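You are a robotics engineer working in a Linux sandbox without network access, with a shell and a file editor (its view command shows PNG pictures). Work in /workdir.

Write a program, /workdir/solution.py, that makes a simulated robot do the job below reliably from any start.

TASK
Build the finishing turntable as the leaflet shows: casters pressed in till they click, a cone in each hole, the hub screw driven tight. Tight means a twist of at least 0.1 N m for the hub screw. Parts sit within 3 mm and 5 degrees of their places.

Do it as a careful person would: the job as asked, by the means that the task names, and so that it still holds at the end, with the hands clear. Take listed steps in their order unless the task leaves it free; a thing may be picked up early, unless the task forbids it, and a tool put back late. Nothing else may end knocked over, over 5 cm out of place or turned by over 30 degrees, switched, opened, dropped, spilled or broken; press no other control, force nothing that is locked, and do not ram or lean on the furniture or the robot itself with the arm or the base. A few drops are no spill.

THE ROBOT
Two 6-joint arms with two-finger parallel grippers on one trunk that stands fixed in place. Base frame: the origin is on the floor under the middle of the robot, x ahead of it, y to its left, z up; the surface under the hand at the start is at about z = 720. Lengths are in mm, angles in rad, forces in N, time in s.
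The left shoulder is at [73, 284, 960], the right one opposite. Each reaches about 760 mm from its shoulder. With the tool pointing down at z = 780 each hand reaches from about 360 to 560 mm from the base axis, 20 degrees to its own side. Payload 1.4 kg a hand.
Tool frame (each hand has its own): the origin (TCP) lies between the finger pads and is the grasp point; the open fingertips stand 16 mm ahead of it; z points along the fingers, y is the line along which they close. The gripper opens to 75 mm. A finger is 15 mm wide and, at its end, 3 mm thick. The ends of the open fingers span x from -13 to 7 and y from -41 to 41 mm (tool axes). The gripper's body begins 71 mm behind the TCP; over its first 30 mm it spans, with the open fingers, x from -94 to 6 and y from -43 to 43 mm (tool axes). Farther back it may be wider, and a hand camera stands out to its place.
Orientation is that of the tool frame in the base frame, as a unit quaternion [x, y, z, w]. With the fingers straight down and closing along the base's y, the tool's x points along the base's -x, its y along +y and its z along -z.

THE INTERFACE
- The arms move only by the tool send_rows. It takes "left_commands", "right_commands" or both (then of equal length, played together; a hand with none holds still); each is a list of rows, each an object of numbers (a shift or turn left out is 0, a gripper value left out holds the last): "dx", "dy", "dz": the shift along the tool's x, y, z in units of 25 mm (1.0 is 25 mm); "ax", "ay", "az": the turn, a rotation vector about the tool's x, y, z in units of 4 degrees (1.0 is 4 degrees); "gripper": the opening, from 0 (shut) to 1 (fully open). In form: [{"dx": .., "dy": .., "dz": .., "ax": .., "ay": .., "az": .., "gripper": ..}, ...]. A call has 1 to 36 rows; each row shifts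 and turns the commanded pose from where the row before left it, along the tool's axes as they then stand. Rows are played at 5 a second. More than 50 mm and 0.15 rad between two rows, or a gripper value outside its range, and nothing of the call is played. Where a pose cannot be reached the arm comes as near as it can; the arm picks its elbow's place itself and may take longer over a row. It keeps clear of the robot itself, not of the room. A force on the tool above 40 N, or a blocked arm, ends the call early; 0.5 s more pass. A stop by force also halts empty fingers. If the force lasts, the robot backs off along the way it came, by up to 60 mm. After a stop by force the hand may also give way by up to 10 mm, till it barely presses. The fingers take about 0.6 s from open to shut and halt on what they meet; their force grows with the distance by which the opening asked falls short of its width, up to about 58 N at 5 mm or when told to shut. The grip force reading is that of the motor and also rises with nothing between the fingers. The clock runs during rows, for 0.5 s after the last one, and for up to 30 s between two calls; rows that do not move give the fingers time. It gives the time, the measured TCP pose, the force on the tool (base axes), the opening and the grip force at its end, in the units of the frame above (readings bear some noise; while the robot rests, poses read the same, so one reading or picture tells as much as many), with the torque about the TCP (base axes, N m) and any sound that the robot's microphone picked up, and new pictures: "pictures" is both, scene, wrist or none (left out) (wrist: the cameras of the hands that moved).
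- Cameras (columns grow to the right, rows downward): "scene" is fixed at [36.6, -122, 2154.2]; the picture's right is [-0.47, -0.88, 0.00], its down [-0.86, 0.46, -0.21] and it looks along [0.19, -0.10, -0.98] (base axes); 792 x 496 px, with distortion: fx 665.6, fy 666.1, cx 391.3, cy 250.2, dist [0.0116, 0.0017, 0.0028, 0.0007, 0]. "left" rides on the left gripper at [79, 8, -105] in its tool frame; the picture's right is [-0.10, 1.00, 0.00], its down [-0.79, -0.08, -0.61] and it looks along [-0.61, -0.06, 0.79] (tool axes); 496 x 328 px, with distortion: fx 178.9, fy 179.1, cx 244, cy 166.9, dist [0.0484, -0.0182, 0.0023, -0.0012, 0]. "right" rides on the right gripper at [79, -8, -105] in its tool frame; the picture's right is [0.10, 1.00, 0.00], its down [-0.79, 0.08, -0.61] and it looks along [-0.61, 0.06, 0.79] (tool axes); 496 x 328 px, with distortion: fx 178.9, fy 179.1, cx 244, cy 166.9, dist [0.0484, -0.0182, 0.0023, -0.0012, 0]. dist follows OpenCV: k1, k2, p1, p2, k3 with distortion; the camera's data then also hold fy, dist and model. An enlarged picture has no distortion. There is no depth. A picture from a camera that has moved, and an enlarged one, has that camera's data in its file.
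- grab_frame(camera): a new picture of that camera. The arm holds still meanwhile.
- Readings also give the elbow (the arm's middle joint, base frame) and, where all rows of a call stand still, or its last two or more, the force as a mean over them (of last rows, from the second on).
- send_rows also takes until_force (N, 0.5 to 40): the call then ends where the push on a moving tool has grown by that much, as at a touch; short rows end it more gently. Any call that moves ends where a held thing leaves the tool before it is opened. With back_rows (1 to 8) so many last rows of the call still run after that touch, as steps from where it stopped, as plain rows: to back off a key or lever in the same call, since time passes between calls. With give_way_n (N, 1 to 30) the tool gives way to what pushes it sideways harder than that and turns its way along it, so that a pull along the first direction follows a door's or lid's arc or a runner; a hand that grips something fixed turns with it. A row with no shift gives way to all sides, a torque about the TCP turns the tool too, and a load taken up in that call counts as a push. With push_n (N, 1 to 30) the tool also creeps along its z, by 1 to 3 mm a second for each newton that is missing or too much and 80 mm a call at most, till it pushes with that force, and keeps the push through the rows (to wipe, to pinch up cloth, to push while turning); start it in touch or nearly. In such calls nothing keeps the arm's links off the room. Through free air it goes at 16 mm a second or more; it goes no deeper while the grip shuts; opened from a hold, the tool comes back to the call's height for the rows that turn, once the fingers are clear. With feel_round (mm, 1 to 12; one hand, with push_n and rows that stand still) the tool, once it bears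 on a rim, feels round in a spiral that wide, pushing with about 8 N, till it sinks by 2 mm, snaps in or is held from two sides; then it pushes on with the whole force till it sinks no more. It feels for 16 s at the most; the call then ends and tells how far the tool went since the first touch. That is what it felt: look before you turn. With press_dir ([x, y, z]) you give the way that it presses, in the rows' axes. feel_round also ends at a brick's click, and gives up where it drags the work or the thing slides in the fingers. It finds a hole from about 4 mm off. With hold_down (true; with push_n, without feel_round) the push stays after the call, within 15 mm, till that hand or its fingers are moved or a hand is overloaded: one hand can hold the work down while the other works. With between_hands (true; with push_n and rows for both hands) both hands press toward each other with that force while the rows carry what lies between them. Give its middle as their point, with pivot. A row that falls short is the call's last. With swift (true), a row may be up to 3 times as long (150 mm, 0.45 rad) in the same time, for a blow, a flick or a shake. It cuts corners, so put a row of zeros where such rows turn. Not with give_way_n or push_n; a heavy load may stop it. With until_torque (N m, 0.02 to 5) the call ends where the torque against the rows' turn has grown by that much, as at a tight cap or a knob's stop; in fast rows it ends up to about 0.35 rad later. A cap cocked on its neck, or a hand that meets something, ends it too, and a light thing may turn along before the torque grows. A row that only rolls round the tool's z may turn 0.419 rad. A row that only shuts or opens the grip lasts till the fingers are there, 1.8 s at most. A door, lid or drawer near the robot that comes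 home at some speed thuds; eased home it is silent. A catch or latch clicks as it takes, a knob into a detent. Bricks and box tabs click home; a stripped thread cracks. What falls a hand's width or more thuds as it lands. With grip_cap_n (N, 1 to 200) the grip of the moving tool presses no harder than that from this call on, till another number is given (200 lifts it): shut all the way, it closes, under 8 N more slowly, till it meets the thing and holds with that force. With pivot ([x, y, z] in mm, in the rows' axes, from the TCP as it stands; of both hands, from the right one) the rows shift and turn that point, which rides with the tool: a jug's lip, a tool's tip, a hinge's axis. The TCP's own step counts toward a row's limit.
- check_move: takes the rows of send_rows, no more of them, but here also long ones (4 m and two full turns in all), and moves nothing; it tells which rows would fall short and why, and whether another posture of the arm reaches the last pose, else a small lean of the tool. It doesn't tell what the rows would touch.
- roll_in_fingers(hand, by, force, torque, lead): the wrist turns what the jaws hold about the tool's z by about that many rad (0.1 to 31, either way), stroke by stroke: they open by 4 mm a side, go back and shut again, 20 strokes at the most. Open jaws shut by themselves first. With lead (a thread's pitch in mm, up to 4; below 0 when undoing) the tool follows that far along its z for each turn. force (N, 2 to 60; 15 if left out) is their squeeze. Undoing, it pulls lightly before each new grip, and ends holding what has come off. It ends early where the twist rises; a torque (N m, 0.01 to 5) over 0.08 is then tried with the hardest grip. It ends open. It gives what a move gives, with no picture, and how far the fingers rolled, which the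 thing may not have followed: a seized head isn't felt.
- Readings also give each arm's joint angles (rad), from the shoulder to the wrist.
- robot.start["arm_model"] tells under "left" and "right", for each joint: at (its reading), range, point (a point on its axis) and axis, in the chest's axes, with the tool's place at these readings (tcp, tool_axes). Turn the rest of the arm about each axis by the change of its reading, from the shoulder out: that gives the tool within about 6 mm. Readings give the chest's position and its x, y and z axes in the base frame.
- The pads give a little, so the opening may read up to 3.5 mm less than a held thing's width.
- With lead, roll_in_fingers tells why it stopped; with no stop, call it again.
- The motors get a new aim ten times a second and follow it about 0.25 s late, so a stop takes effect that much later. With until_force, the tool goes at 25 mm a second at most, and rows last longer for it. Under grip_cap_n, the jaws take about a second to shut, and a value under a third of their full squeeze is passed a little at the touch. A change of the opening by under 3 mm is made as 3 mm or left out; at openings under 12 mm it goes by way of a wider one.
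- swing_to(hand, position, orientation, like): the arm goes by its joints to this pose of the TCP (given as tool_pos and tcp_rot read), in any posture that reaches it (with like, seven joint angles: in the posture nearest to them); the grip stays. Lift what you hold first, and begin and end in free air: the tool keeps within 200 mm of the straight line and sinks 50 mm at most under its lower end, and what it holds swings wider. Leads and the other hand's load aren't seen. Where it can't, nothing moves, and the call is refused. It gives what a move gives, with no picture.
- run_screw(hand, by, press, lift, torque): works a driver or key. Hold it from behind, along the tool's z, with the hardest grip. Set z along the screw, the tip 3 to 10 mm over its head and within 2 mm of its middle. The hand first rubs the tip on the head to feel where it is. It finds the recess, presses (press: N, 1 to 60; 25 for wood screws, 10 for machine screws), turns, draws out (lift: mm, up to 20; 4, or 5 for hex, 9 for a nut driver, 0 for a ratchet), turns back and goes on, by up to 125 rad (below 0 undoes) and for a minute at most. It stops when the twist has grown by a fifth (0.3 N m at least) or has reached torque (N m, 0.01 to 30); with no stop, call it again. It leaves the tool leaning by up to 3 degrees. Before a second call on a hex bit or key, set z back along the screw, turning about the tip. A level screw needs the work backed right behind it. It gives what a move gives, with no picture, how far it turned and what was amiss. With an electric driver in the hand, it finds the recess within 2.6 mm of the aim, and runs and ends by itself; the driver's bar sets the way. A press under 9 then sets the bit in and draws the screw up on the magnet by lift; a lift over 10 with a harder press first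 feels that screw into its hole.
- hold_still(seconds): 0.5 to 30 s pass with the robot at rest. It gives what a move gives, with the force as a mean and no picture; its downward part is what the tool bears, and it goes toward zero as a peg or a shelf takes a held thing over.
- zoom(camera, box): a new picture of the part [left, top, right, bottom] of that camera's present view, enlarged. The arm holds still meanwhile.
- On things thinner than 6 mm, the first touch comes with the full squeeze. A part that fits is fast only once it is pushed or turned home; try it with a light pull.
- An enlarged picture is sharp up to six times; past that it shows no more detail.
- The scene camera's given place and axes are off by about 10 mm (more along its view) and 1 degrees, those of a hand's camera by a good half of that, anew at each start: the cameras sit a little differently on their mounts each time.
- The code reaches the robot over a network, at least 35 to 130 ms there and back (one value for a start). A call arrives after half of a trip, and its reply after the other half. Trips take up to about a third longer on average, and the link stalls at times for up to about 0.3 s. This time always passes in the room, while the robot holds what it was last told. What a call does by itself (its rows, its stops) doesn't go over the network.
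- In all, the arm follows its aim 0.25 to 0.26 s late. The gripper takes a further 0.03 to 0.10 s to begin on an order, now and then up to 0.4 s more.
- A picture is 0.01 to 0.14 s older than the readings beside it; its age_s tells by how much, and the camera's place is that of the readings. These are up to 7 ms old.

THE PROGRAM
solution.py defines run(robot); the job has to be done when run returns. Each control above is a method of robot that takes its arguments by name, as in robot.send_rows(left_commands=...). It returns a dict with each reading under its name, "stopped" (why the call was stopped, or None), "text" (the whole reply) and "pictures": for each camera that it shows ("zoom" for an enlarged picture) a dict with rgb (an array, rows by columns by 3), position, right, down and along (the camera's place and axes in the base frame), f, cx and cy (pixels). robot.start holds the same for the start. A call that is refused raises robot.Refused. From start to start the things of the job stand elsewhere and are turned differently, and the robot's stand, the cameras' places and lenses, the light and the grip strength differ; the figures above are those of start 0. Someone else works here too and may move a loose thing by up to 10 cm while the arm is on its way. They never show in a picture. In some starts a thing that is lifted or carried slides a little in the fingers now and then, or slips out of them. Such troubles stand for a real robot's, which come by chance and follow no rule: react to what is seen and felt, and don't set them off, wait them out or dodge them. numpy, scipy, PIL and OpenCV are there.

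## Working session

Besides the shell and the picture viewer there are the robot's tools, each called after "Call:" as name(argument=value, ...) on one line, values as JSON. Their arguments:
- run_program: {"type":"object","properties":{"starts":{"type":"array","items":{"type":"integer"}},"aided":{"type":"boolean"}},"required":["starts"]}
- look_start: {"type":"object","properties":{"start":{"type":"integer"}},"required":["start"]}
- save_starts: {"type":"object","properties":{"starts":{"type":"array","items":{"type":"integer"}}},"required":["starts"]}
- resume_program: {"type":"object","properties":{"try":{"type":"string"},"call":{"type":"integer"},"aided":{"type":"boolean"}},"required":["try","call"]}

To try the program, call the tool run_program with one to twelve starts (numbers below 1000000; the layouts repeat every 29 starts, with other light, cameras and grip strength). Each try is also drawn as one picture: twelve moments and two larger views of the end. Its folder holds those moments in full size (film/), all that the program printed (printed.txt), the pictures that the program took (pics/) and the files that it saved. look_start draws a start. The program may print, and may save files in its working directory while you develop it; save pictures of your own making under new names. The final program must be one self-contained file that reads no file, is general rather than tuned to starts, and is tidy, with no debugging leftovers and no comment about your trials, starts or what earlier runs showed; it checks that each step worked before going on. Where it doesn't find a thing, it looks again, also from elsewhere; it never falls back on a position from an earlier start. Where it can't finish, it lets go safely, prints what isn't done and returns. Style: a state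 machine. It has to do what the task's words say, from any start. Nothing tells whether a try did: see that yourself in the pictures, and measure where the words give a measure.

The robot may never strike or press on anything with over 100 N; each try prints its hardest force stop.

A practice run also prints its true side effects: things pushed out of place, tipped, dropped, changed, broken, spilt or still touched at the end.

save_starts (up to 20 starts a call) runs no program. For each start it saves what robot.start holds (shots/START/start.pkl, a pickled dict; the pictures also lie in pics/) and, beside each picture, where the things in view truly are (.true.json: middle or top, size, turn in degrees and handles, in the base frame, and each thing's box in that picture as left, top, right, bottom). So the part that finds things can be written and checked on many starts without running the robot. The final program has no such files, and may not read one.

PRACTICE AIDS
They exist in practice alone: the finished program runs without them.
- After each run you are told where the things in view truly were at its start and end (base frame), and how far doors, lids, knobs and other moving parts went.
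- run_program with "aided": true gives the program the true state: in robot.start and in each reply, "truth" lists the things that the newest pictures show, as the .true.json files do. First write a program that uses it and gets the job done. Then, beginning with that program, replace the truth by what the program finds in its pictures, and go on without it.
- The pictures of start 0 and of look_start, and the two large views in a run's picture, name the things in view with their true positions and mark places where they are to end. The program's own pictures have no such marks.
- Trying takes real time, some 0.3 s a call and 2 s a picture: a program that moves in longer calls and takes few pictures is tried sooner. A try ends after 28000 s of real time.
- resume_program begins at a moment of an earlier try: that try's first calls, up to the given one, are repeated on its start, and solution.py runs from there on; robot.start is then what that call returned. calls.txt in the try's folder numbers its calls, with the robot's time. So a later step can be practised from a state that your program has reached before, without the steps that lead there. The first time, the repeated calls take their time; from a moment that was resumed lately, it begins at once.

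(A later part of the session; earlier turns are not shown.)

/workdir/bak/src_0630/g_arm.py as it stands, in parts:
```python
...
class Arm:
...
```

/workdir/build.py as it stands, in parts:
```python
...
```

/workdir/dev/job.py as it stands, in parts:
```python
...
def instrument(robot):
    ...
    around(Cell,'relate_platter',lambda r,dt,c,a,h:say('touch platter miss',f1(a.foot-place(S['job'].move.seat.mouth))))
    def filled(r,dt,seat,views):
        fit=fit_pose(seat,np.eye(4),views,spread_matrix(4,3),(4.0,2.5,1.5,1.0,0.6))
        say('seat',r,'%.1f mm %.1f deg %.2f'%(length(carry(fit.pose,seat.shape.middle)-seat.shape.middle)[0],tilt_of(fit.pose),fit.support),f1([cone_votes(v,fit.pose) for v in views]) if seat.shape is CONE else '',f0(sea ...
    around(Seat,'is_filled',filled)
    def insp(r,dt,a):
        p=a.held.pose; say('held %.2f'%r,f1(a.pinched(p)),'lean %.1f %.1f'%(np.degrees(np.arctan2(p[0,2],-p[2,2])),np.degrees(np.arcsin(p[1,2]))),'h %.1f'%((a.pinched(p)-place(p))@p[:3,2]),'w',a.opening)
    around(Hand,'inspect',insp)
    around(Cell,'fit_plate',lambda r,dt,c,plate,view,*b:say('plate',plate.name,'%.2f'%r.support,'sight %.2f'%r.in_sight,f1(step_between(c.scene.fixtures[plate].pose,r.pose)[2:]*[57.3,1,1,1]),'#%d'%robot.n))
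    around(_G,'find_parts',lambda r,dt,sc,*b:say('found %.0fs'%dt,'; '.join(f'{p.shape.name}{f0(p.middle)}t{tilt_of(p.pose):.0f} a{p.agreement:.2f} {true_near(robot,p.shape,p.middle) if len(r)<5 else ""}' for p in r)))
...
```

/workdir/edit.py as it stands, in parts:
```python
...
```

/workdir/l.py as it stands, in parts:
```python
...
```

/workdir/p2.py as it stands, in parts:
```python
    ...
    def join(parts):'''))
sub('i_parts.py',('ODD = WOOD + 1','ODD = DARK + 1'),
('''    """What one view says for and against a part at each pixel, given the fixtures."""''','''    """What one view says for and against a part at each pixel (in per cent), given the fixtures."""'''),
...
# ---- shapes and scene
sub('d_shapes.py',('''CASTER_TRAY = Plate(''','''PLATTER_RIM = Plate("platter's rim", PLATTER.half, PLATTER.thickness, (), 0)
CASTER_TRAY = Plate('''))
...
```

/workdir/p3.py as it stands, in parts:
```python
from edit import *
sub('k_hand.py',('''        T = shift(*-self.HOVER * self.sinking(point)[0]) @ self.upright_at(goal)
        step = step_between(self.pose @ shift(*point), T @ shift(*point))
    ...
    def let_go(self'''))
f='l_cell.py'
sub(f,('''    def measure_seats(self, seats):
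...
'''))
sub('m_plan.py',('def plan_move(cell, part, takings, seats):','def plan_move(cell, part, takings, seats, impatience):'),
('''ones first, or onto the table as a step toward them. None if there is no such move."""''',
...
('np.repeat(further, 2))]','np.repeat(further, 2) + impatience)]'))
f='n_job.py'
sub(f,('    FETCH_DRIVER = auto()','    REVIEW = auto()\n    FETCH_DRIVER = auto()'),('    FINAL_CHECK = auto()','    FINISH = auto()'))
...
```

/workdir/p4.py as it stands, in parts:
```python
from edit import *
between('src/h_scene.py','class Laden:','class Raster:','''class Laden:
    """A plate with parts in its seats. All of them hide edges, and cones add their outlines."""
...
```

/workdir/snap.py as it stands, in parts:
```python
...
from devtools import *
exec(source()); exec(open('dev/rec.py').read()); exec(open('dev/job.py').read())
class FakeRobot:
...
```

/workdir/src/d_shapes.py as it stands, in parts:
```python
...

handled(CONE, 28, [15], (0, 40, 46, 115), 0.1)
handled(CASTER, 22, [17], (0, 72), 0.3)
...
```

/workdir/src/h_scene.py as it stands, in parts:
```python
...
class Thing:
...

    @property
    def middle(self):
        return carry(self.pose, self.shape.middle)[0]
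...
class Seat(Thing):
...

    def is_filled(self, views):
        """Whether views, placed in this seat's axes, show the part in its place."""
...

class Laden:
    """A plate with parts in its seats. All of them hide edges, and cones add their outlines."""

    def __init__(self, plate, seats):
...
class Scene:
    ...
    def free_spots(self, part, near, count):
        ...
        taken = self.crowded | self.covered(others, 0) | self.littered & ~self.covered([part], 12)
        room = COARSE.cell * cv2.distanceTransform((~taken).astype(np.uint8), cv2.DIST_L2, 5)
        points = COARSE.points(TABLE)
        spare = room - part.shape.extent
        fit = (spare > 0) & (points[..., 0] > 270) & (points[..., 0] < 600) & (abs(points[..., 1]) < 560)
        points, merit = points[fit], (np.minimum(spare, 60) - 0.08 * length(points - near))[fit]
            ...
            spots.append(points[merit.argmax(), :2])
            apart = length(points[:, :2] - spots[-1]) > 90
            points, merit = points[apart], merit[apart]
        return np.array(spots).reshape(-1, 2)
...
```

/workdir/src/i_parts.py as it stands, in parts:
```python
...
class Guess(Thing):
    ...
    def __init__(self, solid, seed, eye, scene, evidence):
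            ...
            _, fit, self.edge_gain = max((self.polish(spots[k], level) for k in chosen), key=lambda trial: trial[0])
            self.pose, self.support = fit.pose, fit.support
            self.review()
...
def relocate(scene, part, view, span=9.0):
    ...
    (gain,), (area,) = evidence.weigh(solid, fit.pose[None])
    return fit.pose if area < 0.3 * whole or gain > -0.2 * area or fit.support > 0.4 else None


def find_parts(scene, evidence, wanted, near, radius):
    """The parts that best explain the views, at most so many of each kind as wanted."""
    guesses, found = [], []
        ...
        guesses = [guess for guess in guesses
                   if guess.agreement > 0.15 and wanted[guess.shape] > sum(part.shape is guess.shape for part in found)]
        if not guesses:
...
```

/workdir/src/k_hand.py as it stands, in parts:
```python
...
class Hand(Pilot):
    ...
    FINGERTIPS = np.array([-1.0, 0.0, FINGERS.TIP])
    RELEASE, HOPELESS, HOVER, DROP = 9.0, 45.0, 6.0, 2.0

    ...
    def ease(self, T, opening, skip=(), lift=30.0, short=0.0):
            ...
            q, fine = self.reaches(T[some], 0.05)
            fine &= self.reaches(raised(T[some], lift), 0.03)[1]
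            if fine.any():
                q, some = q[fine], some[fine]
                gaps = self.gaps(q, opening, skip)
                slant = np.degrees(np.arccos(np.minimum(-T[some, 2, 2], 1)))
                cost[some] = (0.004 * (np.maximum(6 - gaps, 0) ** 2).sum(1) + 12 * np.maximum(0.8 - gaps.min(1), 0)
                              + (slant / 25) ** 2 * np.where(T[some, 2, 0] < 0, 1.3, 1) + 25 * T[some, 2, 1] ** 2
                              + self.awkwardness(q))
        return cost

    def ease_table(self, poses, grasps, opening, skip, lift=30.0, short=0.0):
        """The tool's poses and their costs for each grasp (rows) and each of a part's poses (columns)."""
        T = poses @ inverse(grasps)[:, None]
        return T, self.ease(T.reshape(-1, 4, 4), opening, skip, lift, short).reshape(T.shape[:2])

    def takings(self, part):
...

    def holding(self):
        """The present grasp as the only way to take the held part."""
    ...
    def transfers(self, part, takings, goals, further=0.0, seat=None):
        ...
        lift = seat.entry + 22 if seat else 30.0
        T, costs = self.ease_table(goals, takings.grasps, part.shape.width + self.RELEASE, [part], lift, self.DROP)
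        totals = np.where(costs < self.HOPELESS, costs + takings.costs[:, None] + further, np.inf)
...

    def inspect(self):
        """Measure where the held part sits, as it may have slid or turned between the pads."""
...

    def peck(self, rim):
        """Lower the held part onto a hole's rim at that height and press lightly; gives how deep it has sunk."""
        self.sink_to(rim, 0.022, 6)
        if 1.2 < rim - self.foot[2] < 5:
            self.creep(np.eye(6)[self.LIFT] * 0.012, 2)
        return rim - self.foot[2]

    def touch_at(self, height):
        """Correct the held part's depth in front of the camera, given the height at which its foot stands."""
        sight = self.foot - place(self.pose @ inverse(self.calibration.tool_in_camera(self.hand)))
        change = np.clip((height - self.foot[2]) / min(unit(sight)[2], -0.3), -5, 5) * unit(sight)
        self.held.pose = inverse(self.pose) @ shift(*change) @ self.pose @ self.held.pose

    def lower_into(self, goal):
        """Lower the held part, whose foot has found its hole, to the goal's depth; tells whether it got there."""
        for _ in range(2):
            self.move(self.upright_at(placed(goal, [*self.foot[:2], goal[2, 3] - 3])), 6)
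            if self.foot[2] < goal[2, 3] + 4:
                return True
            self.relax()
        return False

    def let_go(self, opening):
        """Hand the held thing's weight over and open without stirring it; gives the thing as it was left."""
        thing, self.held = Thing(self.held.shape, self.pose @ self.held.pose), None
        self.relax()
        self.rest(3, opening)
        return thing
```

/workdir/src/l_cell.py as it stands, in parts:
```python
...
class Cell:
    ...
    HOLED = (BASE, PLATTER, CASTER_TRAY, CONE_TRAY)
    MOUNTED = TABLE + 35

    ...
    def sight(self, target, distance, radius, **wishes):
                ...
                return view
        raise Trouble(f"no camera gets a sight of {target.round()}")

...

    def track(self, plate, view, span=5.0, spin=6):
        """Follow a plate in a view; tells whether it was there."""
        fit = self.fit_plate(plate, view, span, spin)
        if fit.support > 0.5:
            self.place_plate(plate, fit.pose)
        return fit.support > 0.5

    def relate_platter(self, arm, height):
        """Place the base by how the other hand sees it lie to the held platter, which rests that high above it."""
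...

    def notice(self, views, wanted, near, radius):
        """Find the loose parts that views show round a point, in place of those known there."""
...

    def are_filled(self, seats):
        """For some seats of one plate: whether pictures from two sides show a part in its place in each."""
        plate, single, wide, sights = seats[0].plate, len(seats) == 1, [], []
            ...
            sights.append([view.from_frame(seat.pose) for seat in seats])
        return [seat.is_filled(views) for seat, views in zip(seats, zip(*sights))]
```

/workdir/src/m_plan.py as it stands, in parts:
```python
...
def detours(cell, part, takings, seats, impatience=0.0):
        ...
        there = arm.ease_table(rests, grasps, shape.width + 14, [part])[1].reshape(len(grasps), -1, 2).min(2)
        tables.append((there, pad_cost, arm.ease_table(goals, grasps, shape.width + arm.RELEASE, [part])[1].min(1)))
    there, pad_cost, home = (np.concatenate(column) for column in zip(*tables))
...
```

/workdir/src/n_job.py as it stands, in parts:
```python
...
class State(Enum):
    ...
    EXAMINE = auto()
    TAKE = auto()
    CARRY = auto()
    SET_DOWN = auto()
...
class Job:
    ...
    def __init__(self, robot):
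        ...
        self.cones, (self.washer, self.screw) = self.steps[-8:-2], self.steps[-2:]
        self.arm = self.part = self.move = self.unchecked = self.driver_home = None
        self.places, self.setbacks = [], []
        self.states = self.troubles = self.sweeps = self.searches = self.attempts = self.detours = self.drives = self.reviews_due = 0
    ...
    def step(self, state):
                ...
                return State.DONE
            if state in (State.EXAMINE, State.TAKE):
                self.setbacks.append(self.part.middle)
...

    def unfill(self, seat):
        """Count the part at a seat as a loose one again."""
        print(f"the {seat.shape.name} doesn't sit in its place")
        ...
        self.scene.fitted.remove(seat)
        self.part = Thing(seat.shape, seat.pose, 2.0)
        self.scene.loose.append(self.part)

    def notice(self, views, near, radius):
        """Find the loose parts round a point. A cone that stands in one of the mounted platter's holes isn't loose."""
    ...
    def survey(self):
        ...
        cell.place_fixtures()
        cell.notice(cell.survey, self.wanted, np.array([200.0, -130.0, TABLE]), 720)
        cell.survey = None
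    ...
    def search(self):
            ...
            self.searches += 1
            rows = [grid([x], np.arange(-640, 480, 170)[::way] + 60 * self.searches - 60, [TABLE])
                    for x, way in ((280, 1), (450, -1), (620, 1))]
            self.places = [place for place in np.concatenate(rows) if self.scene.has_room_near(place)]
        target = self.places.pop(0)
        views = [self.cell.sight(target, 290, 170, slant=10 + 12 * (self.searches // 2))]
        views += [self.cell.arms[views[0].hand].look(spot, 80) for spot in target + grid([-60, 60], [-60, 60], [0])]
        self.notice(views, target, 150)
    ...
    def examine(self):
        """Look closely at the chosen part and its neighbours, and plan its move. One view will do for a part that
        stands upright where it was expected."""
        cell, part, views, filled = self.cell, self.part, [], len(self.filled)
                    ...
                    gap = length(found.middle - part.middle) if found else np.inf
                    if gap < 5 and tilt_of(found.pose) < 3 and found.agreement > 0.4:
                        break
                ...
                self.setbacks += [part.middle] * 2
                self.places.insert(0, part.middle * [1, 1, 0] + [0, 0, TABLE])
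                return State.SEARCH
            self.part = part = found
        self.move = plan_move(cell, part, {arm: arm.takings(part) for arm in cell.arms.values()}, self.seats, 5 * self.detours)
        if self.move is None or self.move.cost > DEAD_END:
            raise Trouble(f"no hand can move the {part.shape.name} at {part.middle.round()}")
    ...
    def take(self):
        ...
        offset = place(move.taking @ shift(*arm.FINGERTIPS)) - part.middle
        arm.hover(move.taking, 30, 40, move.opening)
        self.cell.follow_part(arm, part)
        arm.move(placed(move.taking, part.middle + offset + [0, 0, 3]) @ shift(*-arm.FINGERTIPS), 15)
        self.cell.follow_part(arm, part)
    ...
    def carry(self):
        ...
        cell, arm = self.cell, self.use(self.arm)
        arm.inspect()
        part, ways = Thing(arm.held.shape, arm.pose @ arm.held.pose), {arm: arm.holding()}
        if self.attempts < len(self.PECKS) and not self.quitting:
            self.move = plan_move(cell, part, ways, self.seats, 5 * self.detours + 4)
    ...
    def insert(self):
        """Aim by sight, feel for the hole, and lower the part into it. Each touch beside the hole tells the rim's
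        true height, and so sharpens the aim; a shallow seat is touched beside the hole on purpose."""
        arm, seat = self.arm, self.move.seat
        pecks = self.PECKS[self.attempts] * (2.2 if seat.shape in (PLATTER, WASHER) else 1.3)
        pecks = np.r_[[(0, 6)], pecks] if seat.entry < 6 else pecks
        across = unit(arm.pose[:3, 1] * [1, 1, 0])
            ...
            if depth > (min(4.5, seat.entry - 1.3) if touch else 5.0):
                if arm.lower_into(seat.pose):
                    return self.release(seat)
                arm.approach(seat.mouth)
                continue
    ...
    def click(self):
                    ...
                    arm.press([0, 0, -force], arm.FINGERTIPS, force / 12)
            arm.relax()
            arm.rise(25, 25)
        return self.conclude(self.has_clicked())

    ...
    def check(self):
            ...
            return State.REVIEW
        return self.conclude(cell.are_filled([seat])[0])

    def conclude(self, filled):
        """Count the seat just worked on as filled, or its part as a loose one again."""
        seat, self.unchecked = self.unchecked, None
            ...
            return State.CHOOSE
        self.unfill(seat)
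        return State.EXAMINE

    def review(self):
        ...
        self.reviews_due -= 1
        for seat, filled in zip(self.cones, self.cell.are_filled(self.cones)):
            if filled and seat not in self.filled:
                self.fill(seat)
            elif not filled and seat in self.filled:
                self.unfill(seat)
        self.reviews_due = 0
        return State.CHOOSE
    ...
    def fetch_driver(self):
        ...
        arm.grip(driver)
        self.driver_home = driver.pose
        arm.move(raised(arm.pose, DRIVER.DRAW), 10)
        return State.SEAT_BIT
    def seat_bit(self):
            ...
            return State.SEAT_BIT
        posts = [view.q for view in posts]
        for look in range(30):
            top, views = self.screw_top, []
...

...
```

```bash
cd /workdir && python - <<'E'
from edit import *
sub('i_parts.py',
("    return fit.pose if area < 0.3 * whole or gain > -0.2 * area or fit.support > 0.4 else None",
 "    borne_out = fit.support > 0.42 or gain > -0.2 * area and fit.support > 0.55 * min(area / whole, 0.6)\n    return fit.pose if borne_out or area < 0.3 * whole else None"),
("def find_parts(scene, evidence, wanted, near, radius):\n    \"\"\"The parts that best explain the views, at most so many of each kind as wanted.\"\"\"",
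 "def find_parts(scene, evidence, wanted, near, radius, least):\n    \"\"\"The parts that best explain the views with at least that agreement, at most so many of each kind as wanted.\"\"\""),
("guess.agreement > 0.15","guess.agreement > least"),
("            self.pose, self.support = fit.pose, fit.support","            self.pose = fit.pose"))
sub('d_shapes.py',("(0, 40, 46, 115)","(0, 41, 115)"))
between('h_scene.py',"    def is_filled(self, views):","\n\nclass Laden",'''    def find(self, views):
        """The pose of the part at this seat, if views show one; both are in the seat's axes."""
        prior, reaches = spread_matrix(4, 3), (4.0, 2.5, 1.5, 1.0, 0.6)
        fit = fit_pose(self, np.eye(4), views, prior, reaches)
        if fit.support < 0.55:
            starts = shift(z=3 + self.buried) @ leaning(np.zeros((6, 3)), np.arange(0, 360, 60), 12) @ shift(z=-self.buried)
            askew = max((fit_pose(self, start, views, prior, reaches[1:]) for start in starts), key=lambda fit: fit.support)
            fit = askew if askew.support > fit.support + 0.08 else fit
        coloured = self.shape is not CONE or max(cone_votes(view, fit.pose) for view in views) > 0.3
        return fit.pose if coloured and fit.support > 0.35 else None

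    def holds(self, pose):
        """Whether a part at a pose (in this seat's axes) sits in its place."""
        if pose is None:
            return False
        return length(carry(pose, self.shape.middle) - self.shape.middle)[0] < (2.2 if self.shape is SCREW else 2.8) and tilt_of(pose) < 6
''')
sub('h_scene.py',
("""        room = COARSE.cell * cv2.distanceTransform((~taken).astype(np.uint8), cv2.DIST_L2, 5)
        points = COARSE.points(TABLE)
        spare = room - part.shape.extent
""","""        room, apart = (COARSE.cell * cv2.distanceTransform((~mask).astype(np.uint8), cv2.DIST_L2, 5) for mask in (taken, self.crowded))
        points = COARSE.points(TABLE)
        spare = np.minimum(room - part.shape.extent, apart - 120)
"""),
("            apart = length(points[:, :2] - spots[-1]) > 90\n            points, merit = points[apart], merit[apart]",
 "            elsewhere = length(points[:, :2] - spots[-1]) > 90\n            points, merit = points[elsewhere], merit[elsewhere]"))
sub('k_hand.py',
("    RELEASE, HOPELESS","    SIGHT_LINE = np.array([0, 0, 14]) + np.linspace(0.2, 0.8, 7)[:, None] * [79, 0, -119]\n    RELEASE, HOPELESS"),
("""            fine &= self.reaches(raised(T[some], lift), 0.03)[1]
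            if fine.any():
                q, some = q[fine], some[fine]
""","""            lifted, fine_too = self.reaches(raised(T[some], lift), 0.03)
            fine &= fine_too
            if fine.any():
                q, lifted, some = q[fine], lifted[fine], some[fine]
"""),
("""                              + self.awkwardness(q))
""","""                              + np.maximum(self.awkwardness(q), self.awkwardness(lifted)) + 8 * blind)
"""),
("                slant = np.degrees(","                blind = self.scene.distance(carry(T[some], self.SIGHT_LINE), [*skip, *self.scene.arms.values()]).min(1) < 3\n                slant = np.degrees("),
("""    def ease_table(self, poses, grasps, opening, skip, lift=30.0, short=0.0):
        \"\"\"The tool's poses and their costs for each grasp (rows) and each of a part's poses (columns).\"\"\"
        T = poses @ inverse(grasps)[:, None]
        return T, self.ease(T.reshape(-1, 4, 4), opening, skip, lift, short).reshape(T.shape[:2])
""","""    def ease_table(self, poses, grasps, opening, skip, lift=30.0, short=0.0, seated=False):
        \"\"\"The tool's poses and their costs for each grasp (rows) and each of a part's poses (columns).
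        A seat is hard to see and to find with a hand that lies flat.\"\"\"
        T = poses @ inverse(grasps)[:, None]
        costs = self.ease(T.reshape(-1, 4, 4), opening, skip, lift, short).reshape(T.shape[:2])
        return T, costs + seated * (np.maximum(142 - tilt_of(T), 0) / 6) ** 2
"""),
("[part], lift, self.DROP)","[part], lift, self.DROP, bool(seat))"),
("    def holding(self):","""    def widest(self, T, part, least):
        \"\"\"The widest opening worth having to go round a part at a tool pose.\"\"\"
        openings = np.maximum(part.shape.width + np.array([22, 14, 0]), least)
        gaps = np.array([self.gaps(self.joints(T[None]), opening, [part]).min() for opening in openings])
        return openings[np.argmax(gaps > min(gaps[-1] - 0.3, 4))]

    def holding(self):"""))
between('k_hand.py',"    def inspect(self):","    @property\n    def foot",'''    def slipped_poses(self, view):
        """The likeliest poses of the held part in a view, if it has slid or turned between the pads."""
        held, trials = self.held, []
        pad, across = self.pinched(held.pose) * [1, 0, 1], unit(np.cross([0, 1, 0], held.pose[:3, 2]))
        slides = view.tool @ shift(*(pad + grid(np.arange(-7.5, 8, 1.25), [0], np.arange(-7.5, 8, 1.25))).T)
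        leans = np.r_[-12:13:4] if held.shape is PLATTER else np.r_[-12:13:4, 20:341:10]
        for lean, skew in np.radians(grid(leans, [0, -22, 22] if held.shape is CONE else [0])):
            poses = slides @ turn(1, lean) @ nudged(np.eye(4), np.r_[across * skew, 0, 0, 0]) @ shift(*-pad) @ held.pose
            scores = edge_score(held.shape.edges(view, poses[len(poses) // 2]), poses, view, 0.8)
            trials.append((scores.max(), poses[scores.argmax()]))
        return [pose for _, pose in sorted(trials, key=lambda trial: -trial[0])[:6]]

    def inspect(self):
        """Measure where the held part sits between the pads; tells whether it could be made out."""
        held = self.held
        if self.has_lost():
            raise Trouble(f"the {held.shape.name} has left the fingers")
        view = Arm.look(self, carry(self.pose, held.middle[None])[0], 0.65 * held.shape.extent + 14)

        def fitted(start, skew, reaches):
            y, axis = view.tool[:3, 1], start[:3, 2]
            prior = spread_matrix((skew, 2, 10), 1e3, np.c_[np.cross(y, axis), y, axis]) + spread_matrix(1e3, (1.5, 0.7, 1.0), view.tool[:3, :3])
            return fit_pose(held.shape, start, [view], prior, reaches)

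        fit = fitted(view.tool @ held.pose, 1, (2.5, 1.5, 1.0, 0.6))
        if fit.support < 0.58:
            slipped = max((fitted(start, 4, (2.5, 1.5, 1.0, 0.6)) for start in self.slipped_poses(view)), key=lambda fit: fit.support)
            fit = slipped if slipped.support > max(fit.support + 0.1, 0.5) else fit
        if fit.support > 0.4:
            held.pose = inverse(view.tool) @ fit.pose
        return fit.support > 0.4

''')
between('k_hand.py',"    def peck(self, rim):","    def let_go",'''    def peck(self, rim):
        """Lower the held part onto a hole's rim at that height, and press it straight down if it has begun
        to enter; gives how deep it has sunk."""
        self.sink_to(rim, 0.022, 6)
        if 1.2 < rim - self.foot[2] < 5:
            self.relax()
            self.press([0, 0, -8], place(self.held.pose), 0.8)
        return rim - self.foot[2]

    def touch_at(self, height):
        """Correct the held part's depth in front of the camera, given the height at which its foot stands."""
        sight = unit(self.foot - place(self.pose @ inverse(self.calibration.tool_in_camera(self.hand))))
        change = np.clip((height - self.foot[2]) * sight[2] / (sight[2] ** 2 + 0.1), -5, 5) * sight
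        self.held.pose = inverse(self.pose) @ shift(*change) @ self.pose @ self.held.pose

    def lower_into(self, goal, slack):
        """Lower the held part, whose foot has found its hole, bit by bit till it is within some slack of the goal's
        depth, and ease it to all sides where it sticks; gives how high above that depth it has come to rest."""
        sides = list(np.r_[np.zeros((1, 3)), ring(1.5, 0, 3)])
        while sides and self.foot[2] > goal[2, 3] + slack:
            start = self.foot
            stage = min(start[2] - goal[2, 3] + 3, 16)
            self.move(self.upright_at(placed(goal, start + sides[0] - [0, 0, stage])), 6)
            if self.foot[2] > max(start[2] - stage / 2, goal[2, 3] + slack):
                self.relax()
                sides.pop(0)
        return self.foot[2] - goal[2, 3]

''')
sub('m_plan.py',("shape.width + arm.RELEASE, [part])[1].min(1)))","shape.width + arm.RELEASE, [part], seated=True)[1].min(1)))"))
sub('l_cell.py',
("""    def track(self, plate, view, span=5.0, spin=6):
        \"\"\"Follow a plate in a view; tells whether it was there.\"\"\"
        fit = self.fit_plate(plate, view, span, spin)
        if fit.support > 0.5:
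            self.place_plate(plate, fit.pose)
        return fit.support > 0.5
""","""    def track(self, plate, view, span=5.0, spin=6):
        \"\"\"Follow a plate in a view; tells whether it was there. Its edges show less well from low down.\"\"\"
        fit = self.fit_plate(plate, view, span, spin)
        there = fit.support > np.interp(unit(view.eye - place(fit.pose))[2], (0.4, 0.65), (0.36, 0.5))
        if there:
            self.place_plate(plate, fit.pose)
        return there
"""),
("def notice(self, views, wanted, near, radius):","def notice(self, views, wanted, near, radius, least=0.36):"),
("wanted, near, radius)\n        scene.loose","wanted, near, radius, least)\n        found = [part for part in found if min(length(part.middle - shoulder(side)) for side in SIDES.values()) < self.REACH]\n        scene.loose"),
("    MOUNTED = TABLE + 35","    MOUNTED, REACH = TABLE + 35, 780"),
("""    def are_filled(self, seats):
        \"\"\"For some seats of one plate: whether pictures from two sides show a part in its place in each.\"\"\"""",
"""    def look_into(self, seats):
        \"\"\"For some seats of one plate: the part, if any, that pictures from two sides show at each, as a pose in the seat's axes.\"\"\""""),
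("[seat.is_filled(views) for","[seat.find(views) for"))
sub('n_job.py',
("    TAKE = auto()\n","    PLAN = auto()\n    TAKE = auto()\n"),
("if state in (State.EXAMINE, State.TAKE):","if state in (State.EXAMINE, State.PLAN, State.TAKE):"),
("self.places, self.setbacks = [], []","self.places, self.setbacks, self.last_seen = [], [], np.array([450.0, -100.0, TABLE])"),
("self.unchecked = self.driver_home = None","self.unchecked = self.driver_home = self.driver_grasp = None"),
("""    def unfill(self, seat):
        \"\"\"Count the part at a seat as a loose one again.\"\"\"""","""    def unfill(self, seat, offset=None):
        \"\"\"Count the part at a seat, or off it by a pose in the seat's axes, as a loose one again.\"\"\""""),
("Thing(seat.shape, seat.pose, 2.0)","Thing(seat.shape, seat.pose if offset is None else seat.pose @ offset, 2.0)"),
("    def notice(self, views, near, radius):","""    def miss(self, part):
        \"\"\"Note that a part is gone from where it was, so that the search for it begins there.\"\"\"
        self.last_seen = part.middle * [1, 1, 0] + [0, 0, TABLE]
        self.places.insert(0, self.last_seen)

    def notice(self, views, near, radius):"""),
("TABLE]), 720)","TABLE]), 720, 0.15)"),
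("""            rows = [grid([x], np.arange(-640, 480, 170)[::way] + 60 * self.searches - 60, [TABLE])
                    for x, way in ((280, 1), (450, -1), (620, 1))]
            self.places = [place for place in np.concatenate(rows) if self.scene.has_room_near(place)]
        target = self.places.pop(0)
        views = [self.cell.sight(target, 290, 170, slant=10 + 12 * (self.searches // 2))]
""","""            spots = grid([280, 450, 620], np.arange(-700, 420, 170) + 60 * self.searches, [TABLE])
            self.places = [spot for spot in spots if self.scene.has_room_near(spot)]
        self.places.sort(key=lambda spot: length(spot - self.last_seen))
        target = self.places.pop(0)
        try:
            views = [self.cell.sight(target, 290, 170, slant=10 + 12 * (self.searches // 2))]
        except NoWay:
            return State.SEARCH
"""),
("neighbours, and plan its move. One view will do for a part that\n        stands upright where it was expected.","neighbours. One view will do for a part that stands upright\n        where it was expected."),
("found.agreement > 0.4:","found.agreement > 0.6:"),
("""                self.places.insert(0, part.middle * [1, 1, 0] + [0, 0, TABLE])
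                return State.SEARCH
            self.part = part = found
        self.move = plan_move(cell, part, {arm: arm.takings(part) for arm in cell.arms.values()}, self.seats, 5 * self.detours)
""","""                if part.agreement < 0.5:
                    return State.CHOOSE
                self.miss(part)
                return State.SEARCH
            self.part = found
        return State.PLAN

    def plan(self):
        cell, part = self.cell, self.part
        self.move = plan_move(cell, part, {arm: arm.takings(part) for arm in cell.arms.values()}, self.seats, 5 * self.detours)
"""),
("arm.hover(move.taking, 30, 40, move.opening)","arm.hover(move.taking, 30, 40, arm.widest(move.taking, part, move.opening))"),
("@ shift(*-arm.FINGERTIPS), 15)","@ shift(*-arm.FINGERTIPS), 10)"),
("""        arm.inspect()
        part, ways = Thing(arm.held.shape, arm.pose @ arm.held.pose), {arm: arm.holding()}
        if self.attempts < len(self.PECKS) and not self.quitting:""","""        made_out = arm.inspect()
        part, ways = Thing(arm.held.shape, arm.pose @ arm.held.pose), {arm: arm.holding()}
        if self.attempts < (len(self.PECKS) if made_out else 1) and not self.quitting:"""),
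("a shallow seat is touched beside the hole on purpose.","at the hub, the part is set beside the hole first on purpose."),
("pecks = np.r_[[(0, 6)], pecks] if seat.entry < 6 else pecks","pecks = np.r_[[(0, 7)], pecks] if seat in (self.washer, self.screw) else pecks"),
("""                if arm.lower_into(seat.pose):
                    return self.release(seat)
""","""                slack = 2.0 if seat is self.screw else 4.0
                if arm.lower_into(seat.pose, slack) < (seat.entry - 12 if seat.shape is SLEEVE else slack):
                    return self.release(seat)
"""),
("""        return self.conclude(cell.are_filled([seat])[0])

    def conclude(self, filled):
        \"\"\"Count the seat just worked on as filled, or its part as a loose one again.\"\"\"""",
"""        (offset,) = cell.look_into([seat])
        return self.conclude(seat.holds(offset), offset)

    def conclude(self, filled, offset=None):
        \"\"\"Count the seat just worked on as filled, or its part as a loose one again, which may have been seen off it.\"\"\""""),
("""        self.unfill(seat)
        return State.EXAMINE
""","""        self.unfill(seat, offset)
        return State.EXAMINE if offset is None else State.PLAN
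"""),
("""        for seat, filled in zip(self.cones, self.cell.are_filled(self.cones)):
            if filled and seat not in self.filled:
                self.fill(seat)
            elif not filled and seat in self.filled:
                self.unfill(seat)
""","""        for seat, offset in zip(self.cones, self.cell.look_into(self.cones)):
            if seat.holds(offset) and seat not in self.filled:
                self.fill(seat)
            elif not seat.holds(offset) and seat in self.filled:
                self.unfill(seat, offset)
"""),
("        self.driver_home = driver.pose\n","        self.driver_home, self.driver_grasp = driver.pose, arm.held.pose\n"),
("""            if miss[2] < -1.8 and length(miss[:2]) < 0.6 - 0.4 * miss[2]:
                return State.DRIVE
            if length((miss + way * max(miss[2], 0))[:2]) < 1.0 and -1.8 < miss[2] < 11:
                arm.sink_to(top[2, 3] - 5)
                continue
            if miss[2] < 2:
                arm.sink_to(top[2, 3] + arm.HOVER)
            arm.aim(top)
""","""            if miss[2] < -1.4 and length(miss[:2]) < 1.5:
                return State.DRIVE
            if length((miss + way * max(miss[2], 0))[:2]) < 1.4 and miss[2] < 11 and not pressed:
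                arm.sink_to(top[2, 3] - 4)
                arm.relax()
                arm.press([0, 0, -5], place(arm.held.pose), 0.8)
                pressed = True
                continue
            if pressed or miss[2] < 2:
                arm.relax()
                arm.sink_to(top[2, 3] + arm.HOVER)
            arm.aim(top, 0.7)
            pressed = False
"""),
("        posts = [view.q for view in posts]\n","        posts, pressed = [view.q for view in posts], False\n"),
("""        arm.press([0, 0, -15], point, 1.0)
""","""        arm.relax()
        arm.press([0, 0, -15], point, 1.0)
"""),
("        rim = placed(self.driver_home,","        arm.held.pose = self.driver_grasp\n        rim = placed(self.driver_home,"),
("np.r_[np.zeros((2, 3)), ring(4, 0, 6), ring(8, 0, 12)]:\n            arm.aim(shift(*offset) @ rim, 0.8)","np.r_[np.zeros((1, 3)), ring(5.5, 0, 6), ring(10.5, 0, 11), ring(15.5, 0, 16)]:\n            arm.aim(shift(*offset) @ rim, 1.0)"),
("                self.places.insert(0, lost.middle * [1, 1, 0] + [0, 0, TABLE])\n","                self.miss(lost)\n"),
("placed(np.eye(4), self.places[0])","placed(np.eye(4), self.last_seen)"))
sub('l_cell.py',('raise Trouble(f"no camera gets a sight','raise NoWay(f"no camera gets a sight'))
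sub('dev/job.py',
("""    def filled(r,dt,seat,views):
        fit=fit_pose(seat,np.eye(4),views,spread_matrix(4,3),(4.0,2.5,1.5,1.0,0.6))
        say('seat',r,'%.1f mm %.1f deg %.2f'%(length(carry(fit.pose,seat.shape.middle)-seat.shape.middle)[0],tilt_of(fit.pose),fit.support),f1([cone_votes(v,fit.pose) for v in views]) if seat.shape is CONE else '',f0(seat.middle),true_near(robot,seat.shape,seat.middle))
    around(Seat,'is_filled',filled)""",
"""    def filled(r,dt,seat,views):
        fit=fit_pose(seat,np.eye(4) if r is None else r,views,spread_matrix(4,3),(4.0,2.5,1.5,1.0,0.6) if r is None else (0.6,))
        say('seat',seat.holds(r),'%.1f mm %.1f deg %.2f'%(length(carry(fit.pose,seat.shape.middle)-seat.shape.middle)[0],tilt_of(fit.pose),fit.support),f1([cone_votes(v,fit.pose) for v in views]) if seat.shape is CONE else '',f0(seat.middle),true_near(robot,seat.shape,seat.middle))
    around(Seat,'find',filled)
    around(Hand,'lower_into',lambda r,dt,a,g,s:say('lowered %.1f'%r,'#%d'%robot.n))
    def lastfit(r,dt,*a,**k): S['fits']=S.get('fits',[])[-6:]+[r.support]
    around(_G,'fit_pose',lastfit)
    around(Hand,'slipped_poses',lambda r,dt,a,v:say('slipped search %.1fs first %.2f'%(dt,S['fits'][-1])) or S.update(many=1))"""),
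("p=a.held.pose; say('held %.2f'%r,","p=a.held.pose; say('held %.2f'%(max(S['fits']) if S.pop('many',0) else S['fits'][-1]),"))
sub('./t41.py',("part.middle,60)","part.middle,60,0.36)"),(" s%.2f'%(tilt_of(g.pose),g.agreement,g.support)"," s%.2f'%(tilt_of(g.pose),g.agreement,0)"))
E
python build.py dev/job.py && python lint.py; cat > t45.py <<'E'
exec(open('snap.py').read())
# re-run inspect on recorded views
ims=[]
for spec in sys.argv[1:]:
    run,ns=spec.split(':'); run=run if '_' in run else '030_start'+run
    job=restore(next(snapshots(run))[3],FakeRobot())
    for n in map(int,ns.split(',')):
        v=views(run,n)[0]; job.cell.calibration.locate(v); arm=job.cell.arms[v.hand]; h=v.more['held']; arm.held=Thing(SHAPES[h[0]],h[1]); arm.opening=v.opening
        Arm.look=lambda *a:v; t=time.time(); ok=arm.inspect(); p=arm.held.pose
        print(run,n,ok,'%.1fs'%(time.time()-t),f1(arm.pinched(p)),'lean %.0f %.0f'%(np.degrees(np.arctan2(p[0,2],-p[2,2])),np.degrees(np.arcsin(p[1,2]))),'%.2f'%fit_pose(arm.held.shape,v.tool@p,[v],spread_matrix(.1,.1),(.6,)).support)
        ims.append(cv2.resize(draw(v,[Thing(arm.held.shape,v.tool@p)]),(320,212)))
while len(ims)%6: ims.append(ims[0]*0)
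cv2.imwrite('view/a.png',np.vstack([np.hstack(ims[i:i+6]) for i in range(0,len(ims),6)]))
E
python t45.py 0:771,971,1006,1150,1092 13:580,655,796 21:92 25:708 6:825,849
```

```text
3133 lines
unused local name genexpr
unused param view edges
unused param T edges
unused param T hulls
unused param T hulls
unused param T hulls
unused param opening hulls
unused param margin hulls
unused local side hulls
unused local z hulls
unused local thickness hulls
unused param points distance
unused local spot split_moved
unused local start find_outline
unused local edges likely_poses
unused local sight find_bit
unused local middles seeds
unused param least find_parts
unused param T widest
unused local start __init__
unused local arms sight
unused local view look_into
unused param impatience detours
unknown attrs ['Refused', 'send_rows', 'start', 'swing_to', 'zoom']
never used ['KIT', '__getitem__', 'check', 'choose', 'click', 'drive', 'examine', 'fetch_driver', 'finish', 'give_up', 'plan', 'recover', 'return_driver', 'search', 'seat_bit', 'set_down', 'take']
long lines 20 total 2971
030_start0 771 True 1.4s (-0.6 2.7 9.5) lean 34 -19 0.61
030_start0 971 True 1.0s (-0.9 0.1 10.4) lean 32 -1 0.47
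030_start0 1006 True 1.0s (-1.3 0.7 10.1) lean 25 -22 0.79
030_start0 1150 True 1.2s (-1.2 0.5 10.3) lean 31 -3 0.64
030_start0 1092 True 1.0s (-0.7 0.9 10.5) lean 34 -2 0.49
030_start13 580 True 1.0s (-6.5 1.7 13.4) lean -15 23 0.62
030_start13 655 True 1.0s (-6.1 1.6 13.1) lean -13 22 0.68
030_start13 796 True 1.0s (0.9 1.9 12.8) lean 57 5 0.58
030_start21 92 True 0.4s (-0.4 0.2 11.3) lean -35 1 0.46
030_start25 708 True 0.4s (0.1 0.0 10.9) lean -57 -1 0.44
030_start6 825 True 0.3s (-5.0 -0.7 6.9) lean -141 -1 0.76
030_start6 849 True 0.3s (-7.0 -0.7 19.9) lean -52 -3 0.67
```

View /workdir/view/a.png

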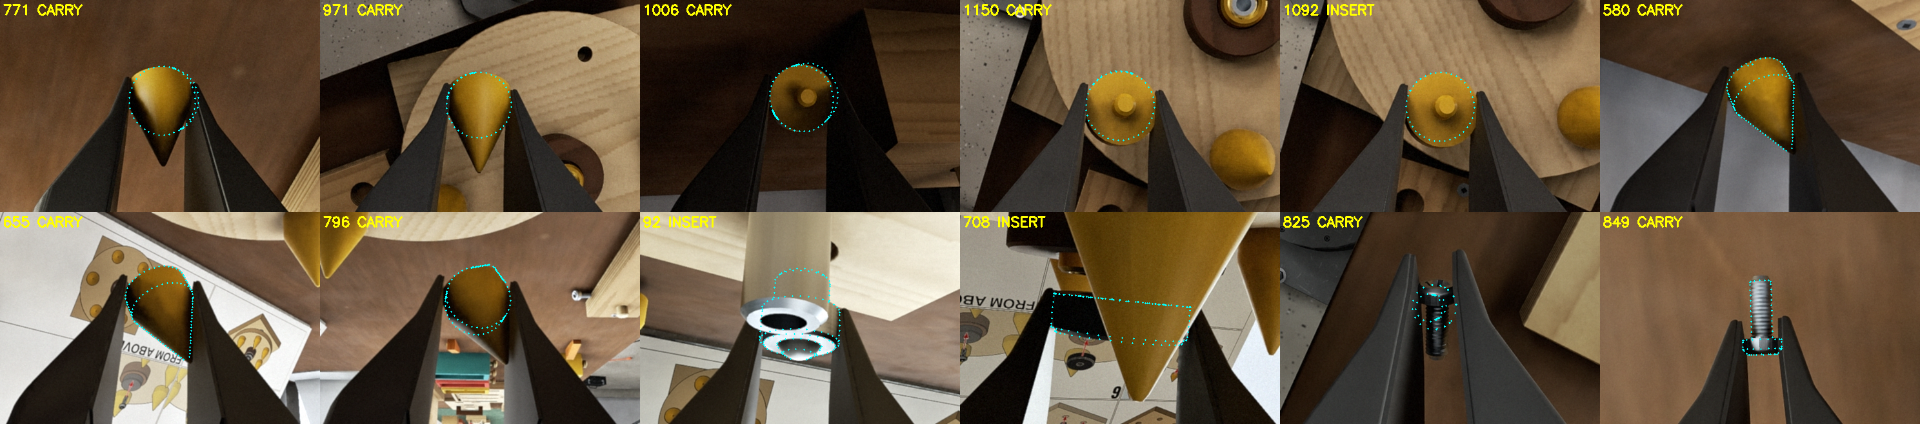

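```bash
cd /workdir && python l.py 6 830 880 | cut -c1-120 | head -30; python l.py 11 965 1000 | cut -c1-120 | grep -v "^#"
```

```text
#831 1441s c141 CHOOSE screw 1
#831 1441s c141 EXAMINE screw 1; found 0s screw(434 187 726)t81 a0.45; plan 0s left cost 10 seat(441 -156 784) t0 slant 
#835 1451s c142 TAKE screw 1; reloc (-0.3 0.6 0); reloc (0.4 0.4 0.0); steer 5 (1.8 0.6 -3.1) -> (0.8 0.6 0.4) J3 1.82; 
#848 1475s c143 CARRY screw 1; held 0.49 (-1.0 0.4 12.5) lean -55.4 -0.1 h 17.8 w 9.3; plan 0s left cost 6.5 seat(441 -1
#852 1485s c143 INSERT screw 1; held 0.52 (-1.3 0.6 12.9) lean -55.9 -0.1 h 17.8 w 9.3; platter 0.78 (-0.1 -0.3 -0.3 0.4
#865 1502s c144 CHECK screw 1
 platter 0.69 (0 0.2 0.7 0.5) #868
 platter 0.78 (0 -0.2 -0.5 0.5) #871
 seat True 2.5 mm 0.9 deg 0.38 (443 -156 793)
#872 1521s c144 CHOOSE 0
#872 1521s c144 FETCH_DRIVER 0
 steer 5 (1.5 -0.7 -0.1) -> (-0.1 -0.3 1.6) J3 1.83
 grip 42.0
```

```bash
cd /workdir && python - <<'E'
from edit import *
between('k_hand.py',"    def slipped_poses(self, view):","    @property\n    def foot",'''    def inspect(self):
        """Measure where the held part sits, as it may have slid or turned between the pads; gives the share
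        of its edges that the picture bears out."""
        held = self.held
        if self.has_lost():
            raise Trouble(f"the {held.shape.name} has left the fingers")
        view = Arm.look(self, carry(self.pose, held.middle[None])[0], 0.65 * held.shape.extent + 14)
        pad, axis = self.pinched(held.pose), held.pose[:3, 2]
        prior = spread_matrix((1, 2, 10), 1e3, view.tool[:3, :3] @ np.c_[np.cross([0, 1, 0], axis), [0, 1, 0], axis]) \\
            + spread_matrix(1e3, (1.5, 0.7, 1.0), view.tool[:3, :3])
        fit = fit_pose(held.shape, view.tool @ held.pose, [view], prior, (2.5, 1.5, 1.0, 0.6))
        if fit.support < (0.45 if held.shape is SCREW else 0.6):
            x, z, lean = grid(pad[0] + np.arange(-6, 6.1), np.arange(pad[2] - 4, FINGERS.TIP + 1), np.arange(-16, 17, 4)).T
            poses = view.tool @ shift(x, 0, z) @ turn(1, np.radians(lean)) @ shift(*-pad * [1, 0, 1]) @ held.pose
            start = poses[edge_score(held.shape.edges(view, fit.pose), poses, view, 0.8).argmax()]
            slid = fit_pose(held.shape, start, [view], prior, (1.5, 1.0, 0.6))
            fit = slid if slid.support > fit.support + 0.1 else fit
        if fit.support > 0.4:
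            held.pose = inverse(view.tool) @ fit.pose
        return fit.support

''')
sub('k_hand.py',("np.arange(pad[2] - 4, FINGERS.TIP + 1)","np.arange(min(pad[2], 12) - 4, FINGERS.TIP + 1)"))
sub('n_job.py',("        made_out = arm.inspect()\n","        support = arm.inspect()\n"),
("        if self.attempts < (len(self.PECKS) if made_out else 1) and not self.quitting:",
"        tries = 0 if support < 0.3 else 1 if support < 0.53 and part.shape is CONE else len(self.PECKS)\n        if self.attempts < tries and not self.quitting:"))
sub('dev/job.py',("""    def lastfit(r,dt,*a,**k): S['fits']=S.get('fits',[])[-6:]+[r.support]
    around(_G,'fit_pose',lastfit)
    around(Hand,'slipped_poses',lambda r,dt,a,v:say('slipped search %.1fs first %.2f'%(dt,S['fits'][-1])) or S.update(many=1))""",""),
("say('held %.2f'%(max(S['fits']) if S.pop('many',0) else S['fits'][-1]),","say('held %.2f'%r,"))
E
python build.py dev/job.py; cat mock.py | head -40; (timeout 400 python mock.py 030_start10 | tail -4 | cut -c1-150) & (timeout 400 python mock.py 030_start25 | tail -4| cut -c1-150); wait
```

```text
3121 lines
"""Kinematic dry run of the state machine with perfect perception."""
import sys,time,pickle,glob,os
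from devtools import *
exec(source()); np.set_printoptions(precision=1,suppress=True,linewidth=200)
NAMES={'painting cone':CONE,'ball caster':CASTER,'bronze sleeve':SLEEVE,'hub washer':WASHER,'hub screw':SCREW}
exec(open('dev/rec.py').read().split('class Recorder')[0]); exec(open('dev/job.py').read())
TRUTH=pickle.load(open('truths.pkl','rb'))
class Robot:
    Refused=KeyError; n=0; t=0.; truth=None
def load(run):
    r=Robot(); r.start=pickle.load(open(f'runs/{run}/log.pkl','rb'))[2]; job=Job(r); c=job.cell; sc=c.scene; cal=c.calibration
    if os.path.exists(f'runs/{run}/states.pkl'):
        old=restore(next(snapshots(run))[3],r); o=old.cell
        cal.values,cal.fingers=o.calibration.values,o.calibration.fingers
        sc.crowded,sc.clutter,sc.wall,sc.littered=o.scene.crowded,o.scene.clutter,o.scene.wall,o.scene.littered
        fx=[(k,t.pose) for k,t in o.scene.fixtures.items()]; sc.loose=[Thing(t.shape,t.pose,t.agreement) for t in o.scene.loose]
    else:
        cal.values,cal.fingers,_,fx,lo,fi,sc.crowded,sc.clutter,sc.wall=pickle.load(open(f'runs/{run}/cell.pkl','rb'))
        fx=[(SHAPES[n],T) for n,T in fx]; sc.loose=[Thing(SHAPES[n],T) for n,T in lo]
    for s,T in fx: sc.set_fixture(s,T)
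    for s in KIT:
        n=sum(t.shape is s for t in sc.loose)
        if n<KIT[s]:
            for t in TRUTH[int(run.split('start')[1])%29]:
                if NAMES.get(t['name']) is s and all(length(p.middle-t['centre'])>25 for p in sc.loose if p.shape is s):
                    sc.loose.append(Thing(s,sc.dropped(s,np.array([[*t['centre'][:2],t['yaw'],t['tilt']]]))[0])); print('added',s.name,t['centre'])
    c.survey=None
    for a in c.arms.values(): a.q=a.order=a.parked.copy(); a.anchored=True; a.opening=75; a.reply={'time_s':0}
    return job
def go_to(a,order):
    strain,lag=a.strain(a.q); a.q=np.clip(a.q,order-strain-lag,order-strain+lag); a.order=order
def send(a,orders,opening=None):
    orders=np.clip(orders,JOINT_LOW,JOINT_HIGH); rows=a.rows(orders); a.robot.n+=1; a.robot.t+=.2*len(rows)+.65
    for o in orders: go_to(a,o)
    if opening is not None: a.opening=max(opening,getattr(a,'w',0))
def swing(a,q): go_to(a,q); a.anchored=True; a.robot.t+=1
def picture(a,box):
    a.robot.n+=1; a.robot.t+=.5
    v=View(dict(rgb=np.zeros((82,124,3),np.uint8),f=100,cx=62,cy=41),a.hand,a.q,a.play(a.q),a.opening); a.calibration.locate(v); return v
Arm.send,Arm.swing,Arm.picture=send,swing,picture
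```

```bash
cd /workdir && sed -n 41,90p mock.py
```

```text
Arm.read=lambda a,r,read=Arm.read: read(a,r) if 'left_grip_width' in r else None
grip=Hand.grip
def grip2(a,p): a.w=p.shape.width-1.5; grip(a,p); a.w=0
Hand.grip=grip2
press=Arm.press
def press2(a,*b): press(a,*b); a.sounds+=['snap','click']
Arm.press=press2
def fit_pose(shape,start,views,*a): return Fit(start,support=.9)
def relocate(sc,part,v): return part.pose
def cone_votes(v,p): return np.full(p.shape[:-2],.5)
def pin(*a): return .9
def find_bit(v,g,s): return g,.9
Cell.notice=lambda *a:None
Cell.fit_plate=lambda c,plate,*a:Fit(c.scene.fixtures[plate].pose,support=.9)
Seat.is_filled=lambda s,v: True
Hand.touch_at=lambda a,h:None
peck=Hand.peck
def peck2(a,rim):
    a.pecks=getattr(a,'pecks',0)+1
    if a.pecks%3==1: a.sink_to(rim); return 0.
    return max(peck(a,rim),6)
Hand.peck=peck2
def snapshot(*a): pass
STOP=lambda j,s:False
if __name__=='__main__':
    run=sys.argv[1]; os.makedirs(f'runs/m{run}',exist_ok=True); sys.stdout=open(f'runs/m{run}/out.txt','w',buffering=1)
    job=load(run); os.chdir(f'runs/m{run}'); keep=lambda *a,**k:None; CAP=SOFT=999; instrument(job.robot)
    try: job.run(State.CHOOSE)
    except SystemError: pass
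    print('END t %.0f calls %d cpu %.0f'%(job.robot.t,job.robot.n,time.process_time()))
```

```bash
cd /workdir && sed -i 's/^Seat.is_filled=.*/Seat.find=lambda s,v: np.eye(4)/' mock.py && cat runs/m030_start10/out.txt | tail -3 | cut -c1-150; ls runs | grep -E "^02[6-8]" | tr '\n' ' '; (timeout 250 python mock.py 030_start10) & (timeout 250 python mock.py 030_start25); wait; for s in 10 25; do grep -E "^[A-Z]|TABLE|slant [0-9]+/[45]" runs/m030_start$s/out.txt | cut -c1-110; done
```

```text
#1264 3135s cpu269 FINISH  0
Not done: the hub screw isn't tight
END t 3140 calls 1265 cpu 269
026_start0 027_start0 028_start0     plan 0s right cost 0.3 seat(488 -134 731) t0 slant 5/5 open 36.0
    plan 0s right cost 0.2 seat(488 -134 731) t0 slant 5/5 open 20.5
    plan 0s right cost 7.0 seat(432 -38 731) t0 slant 40/40 open 36.0
    plan 0s right cost 3.7 seat(432 -38 731) t0 slant 40/40 open 20.5
    plan 0s left cost 15.5 seat(488 -70 741) t0 slant 45/45 open 34.0
    plan 0s left cost 8.1 seat(488 -70 741) t0 slant 45/45 open 18.5
    plan 0s left cost 19.4 seat(519 -128 759) t0 slant 45/45 open 35.0
    plan 0s left cost 5.6 seat(519 -128 759) t0 slant 45/45 open 26.5
    plan 1s right cost 1.5 seat(485 -67 783) t0 slant 5/5 open 48.0
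    plan 0s right cost 0.8 seat(485 -67 783) t0 slant 5/5 open 32.5
    plan 1s left cost 39.2 TABLE(440 186 723) t81 slant 14/14 open 24.8
    plan 1s left cost 41.0 TABLE(440 186 723) t81 slant 14/14 open 9.3
    plan 1s left cost 48.5 seat(485 -67 783) t0 slant 36/45 open 24.8
    plan 0s left cost 5.7 seat(485 -67 783) t0 slant 36/45 open 9.3
SEAT_BIT: the bit didn't go into the recess
SEAT_BIT: the bit didn't go into the recess
SEAT_BIT: the bit didn't go into the recess
SEAT_BIT: the bit didn't go into the recess
    plan 0s right cost 8.0 seat(485 -208 759) t0 slant 40/40 open 42.0
    plan 0s right cost 3.7 seat(485 -208 759) t0 slant 40/40 open 26.5
    plan 1s right cost 0.3 seat(418 -309 759) t0 slant 5/5 open 42.0
    plan 0s right cost 0.2 seat(418 -309 759) t0 slant 5/5 open 26.5
    plan 0s right cost 0.5 seat(364 -200 759) t0 slant 5/5 open 42.0
    plan 0s right cost 0.2 seat(364 -200 759) t0 slant 5/5 open 26.5
    plan 0s right cost 9.0 seat(360 -270 759) t0 slant 18/45 open 42.0
    plan 0s right cost 5.9 seat(360 -270 759) t0 slant 18/45 open 26.5
    plan 5s right cost 59.1 TABLE(398 20 738) t95 slant 45/40 open 41.0
    plan 6s right cost 35.2 TABLE(398 20 738) t95 slant 45/40 open 32.5
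    plan 6s left cost 20.4 TABLE(396 73 724) t12 slant 45/38 open 48.0
    plan 5s left cost 20.0 TABLE(396 73 724) t12 slant 45/38 open 32.5
    plan 1s right cost 31.4 seat(423 -239 783) t0 slant 26/55 open 17.8
    plan 0s right cost 14.7 seat(423 -239 783) t0 slant 26/55 open 9.3
SEAT_BIT: the bit didn't go into the recess
SEAT_BIT: the bit didn't go into the recess
SEAT_BIT: the bit didn't go into the recess
SEAT_BIT: the bit didn't go into the recess
SEAT_BIT: the bit didn't go into the recess
Not done: the hub screw isn't tight
END t 2966 calls 1282 cpu 113
```

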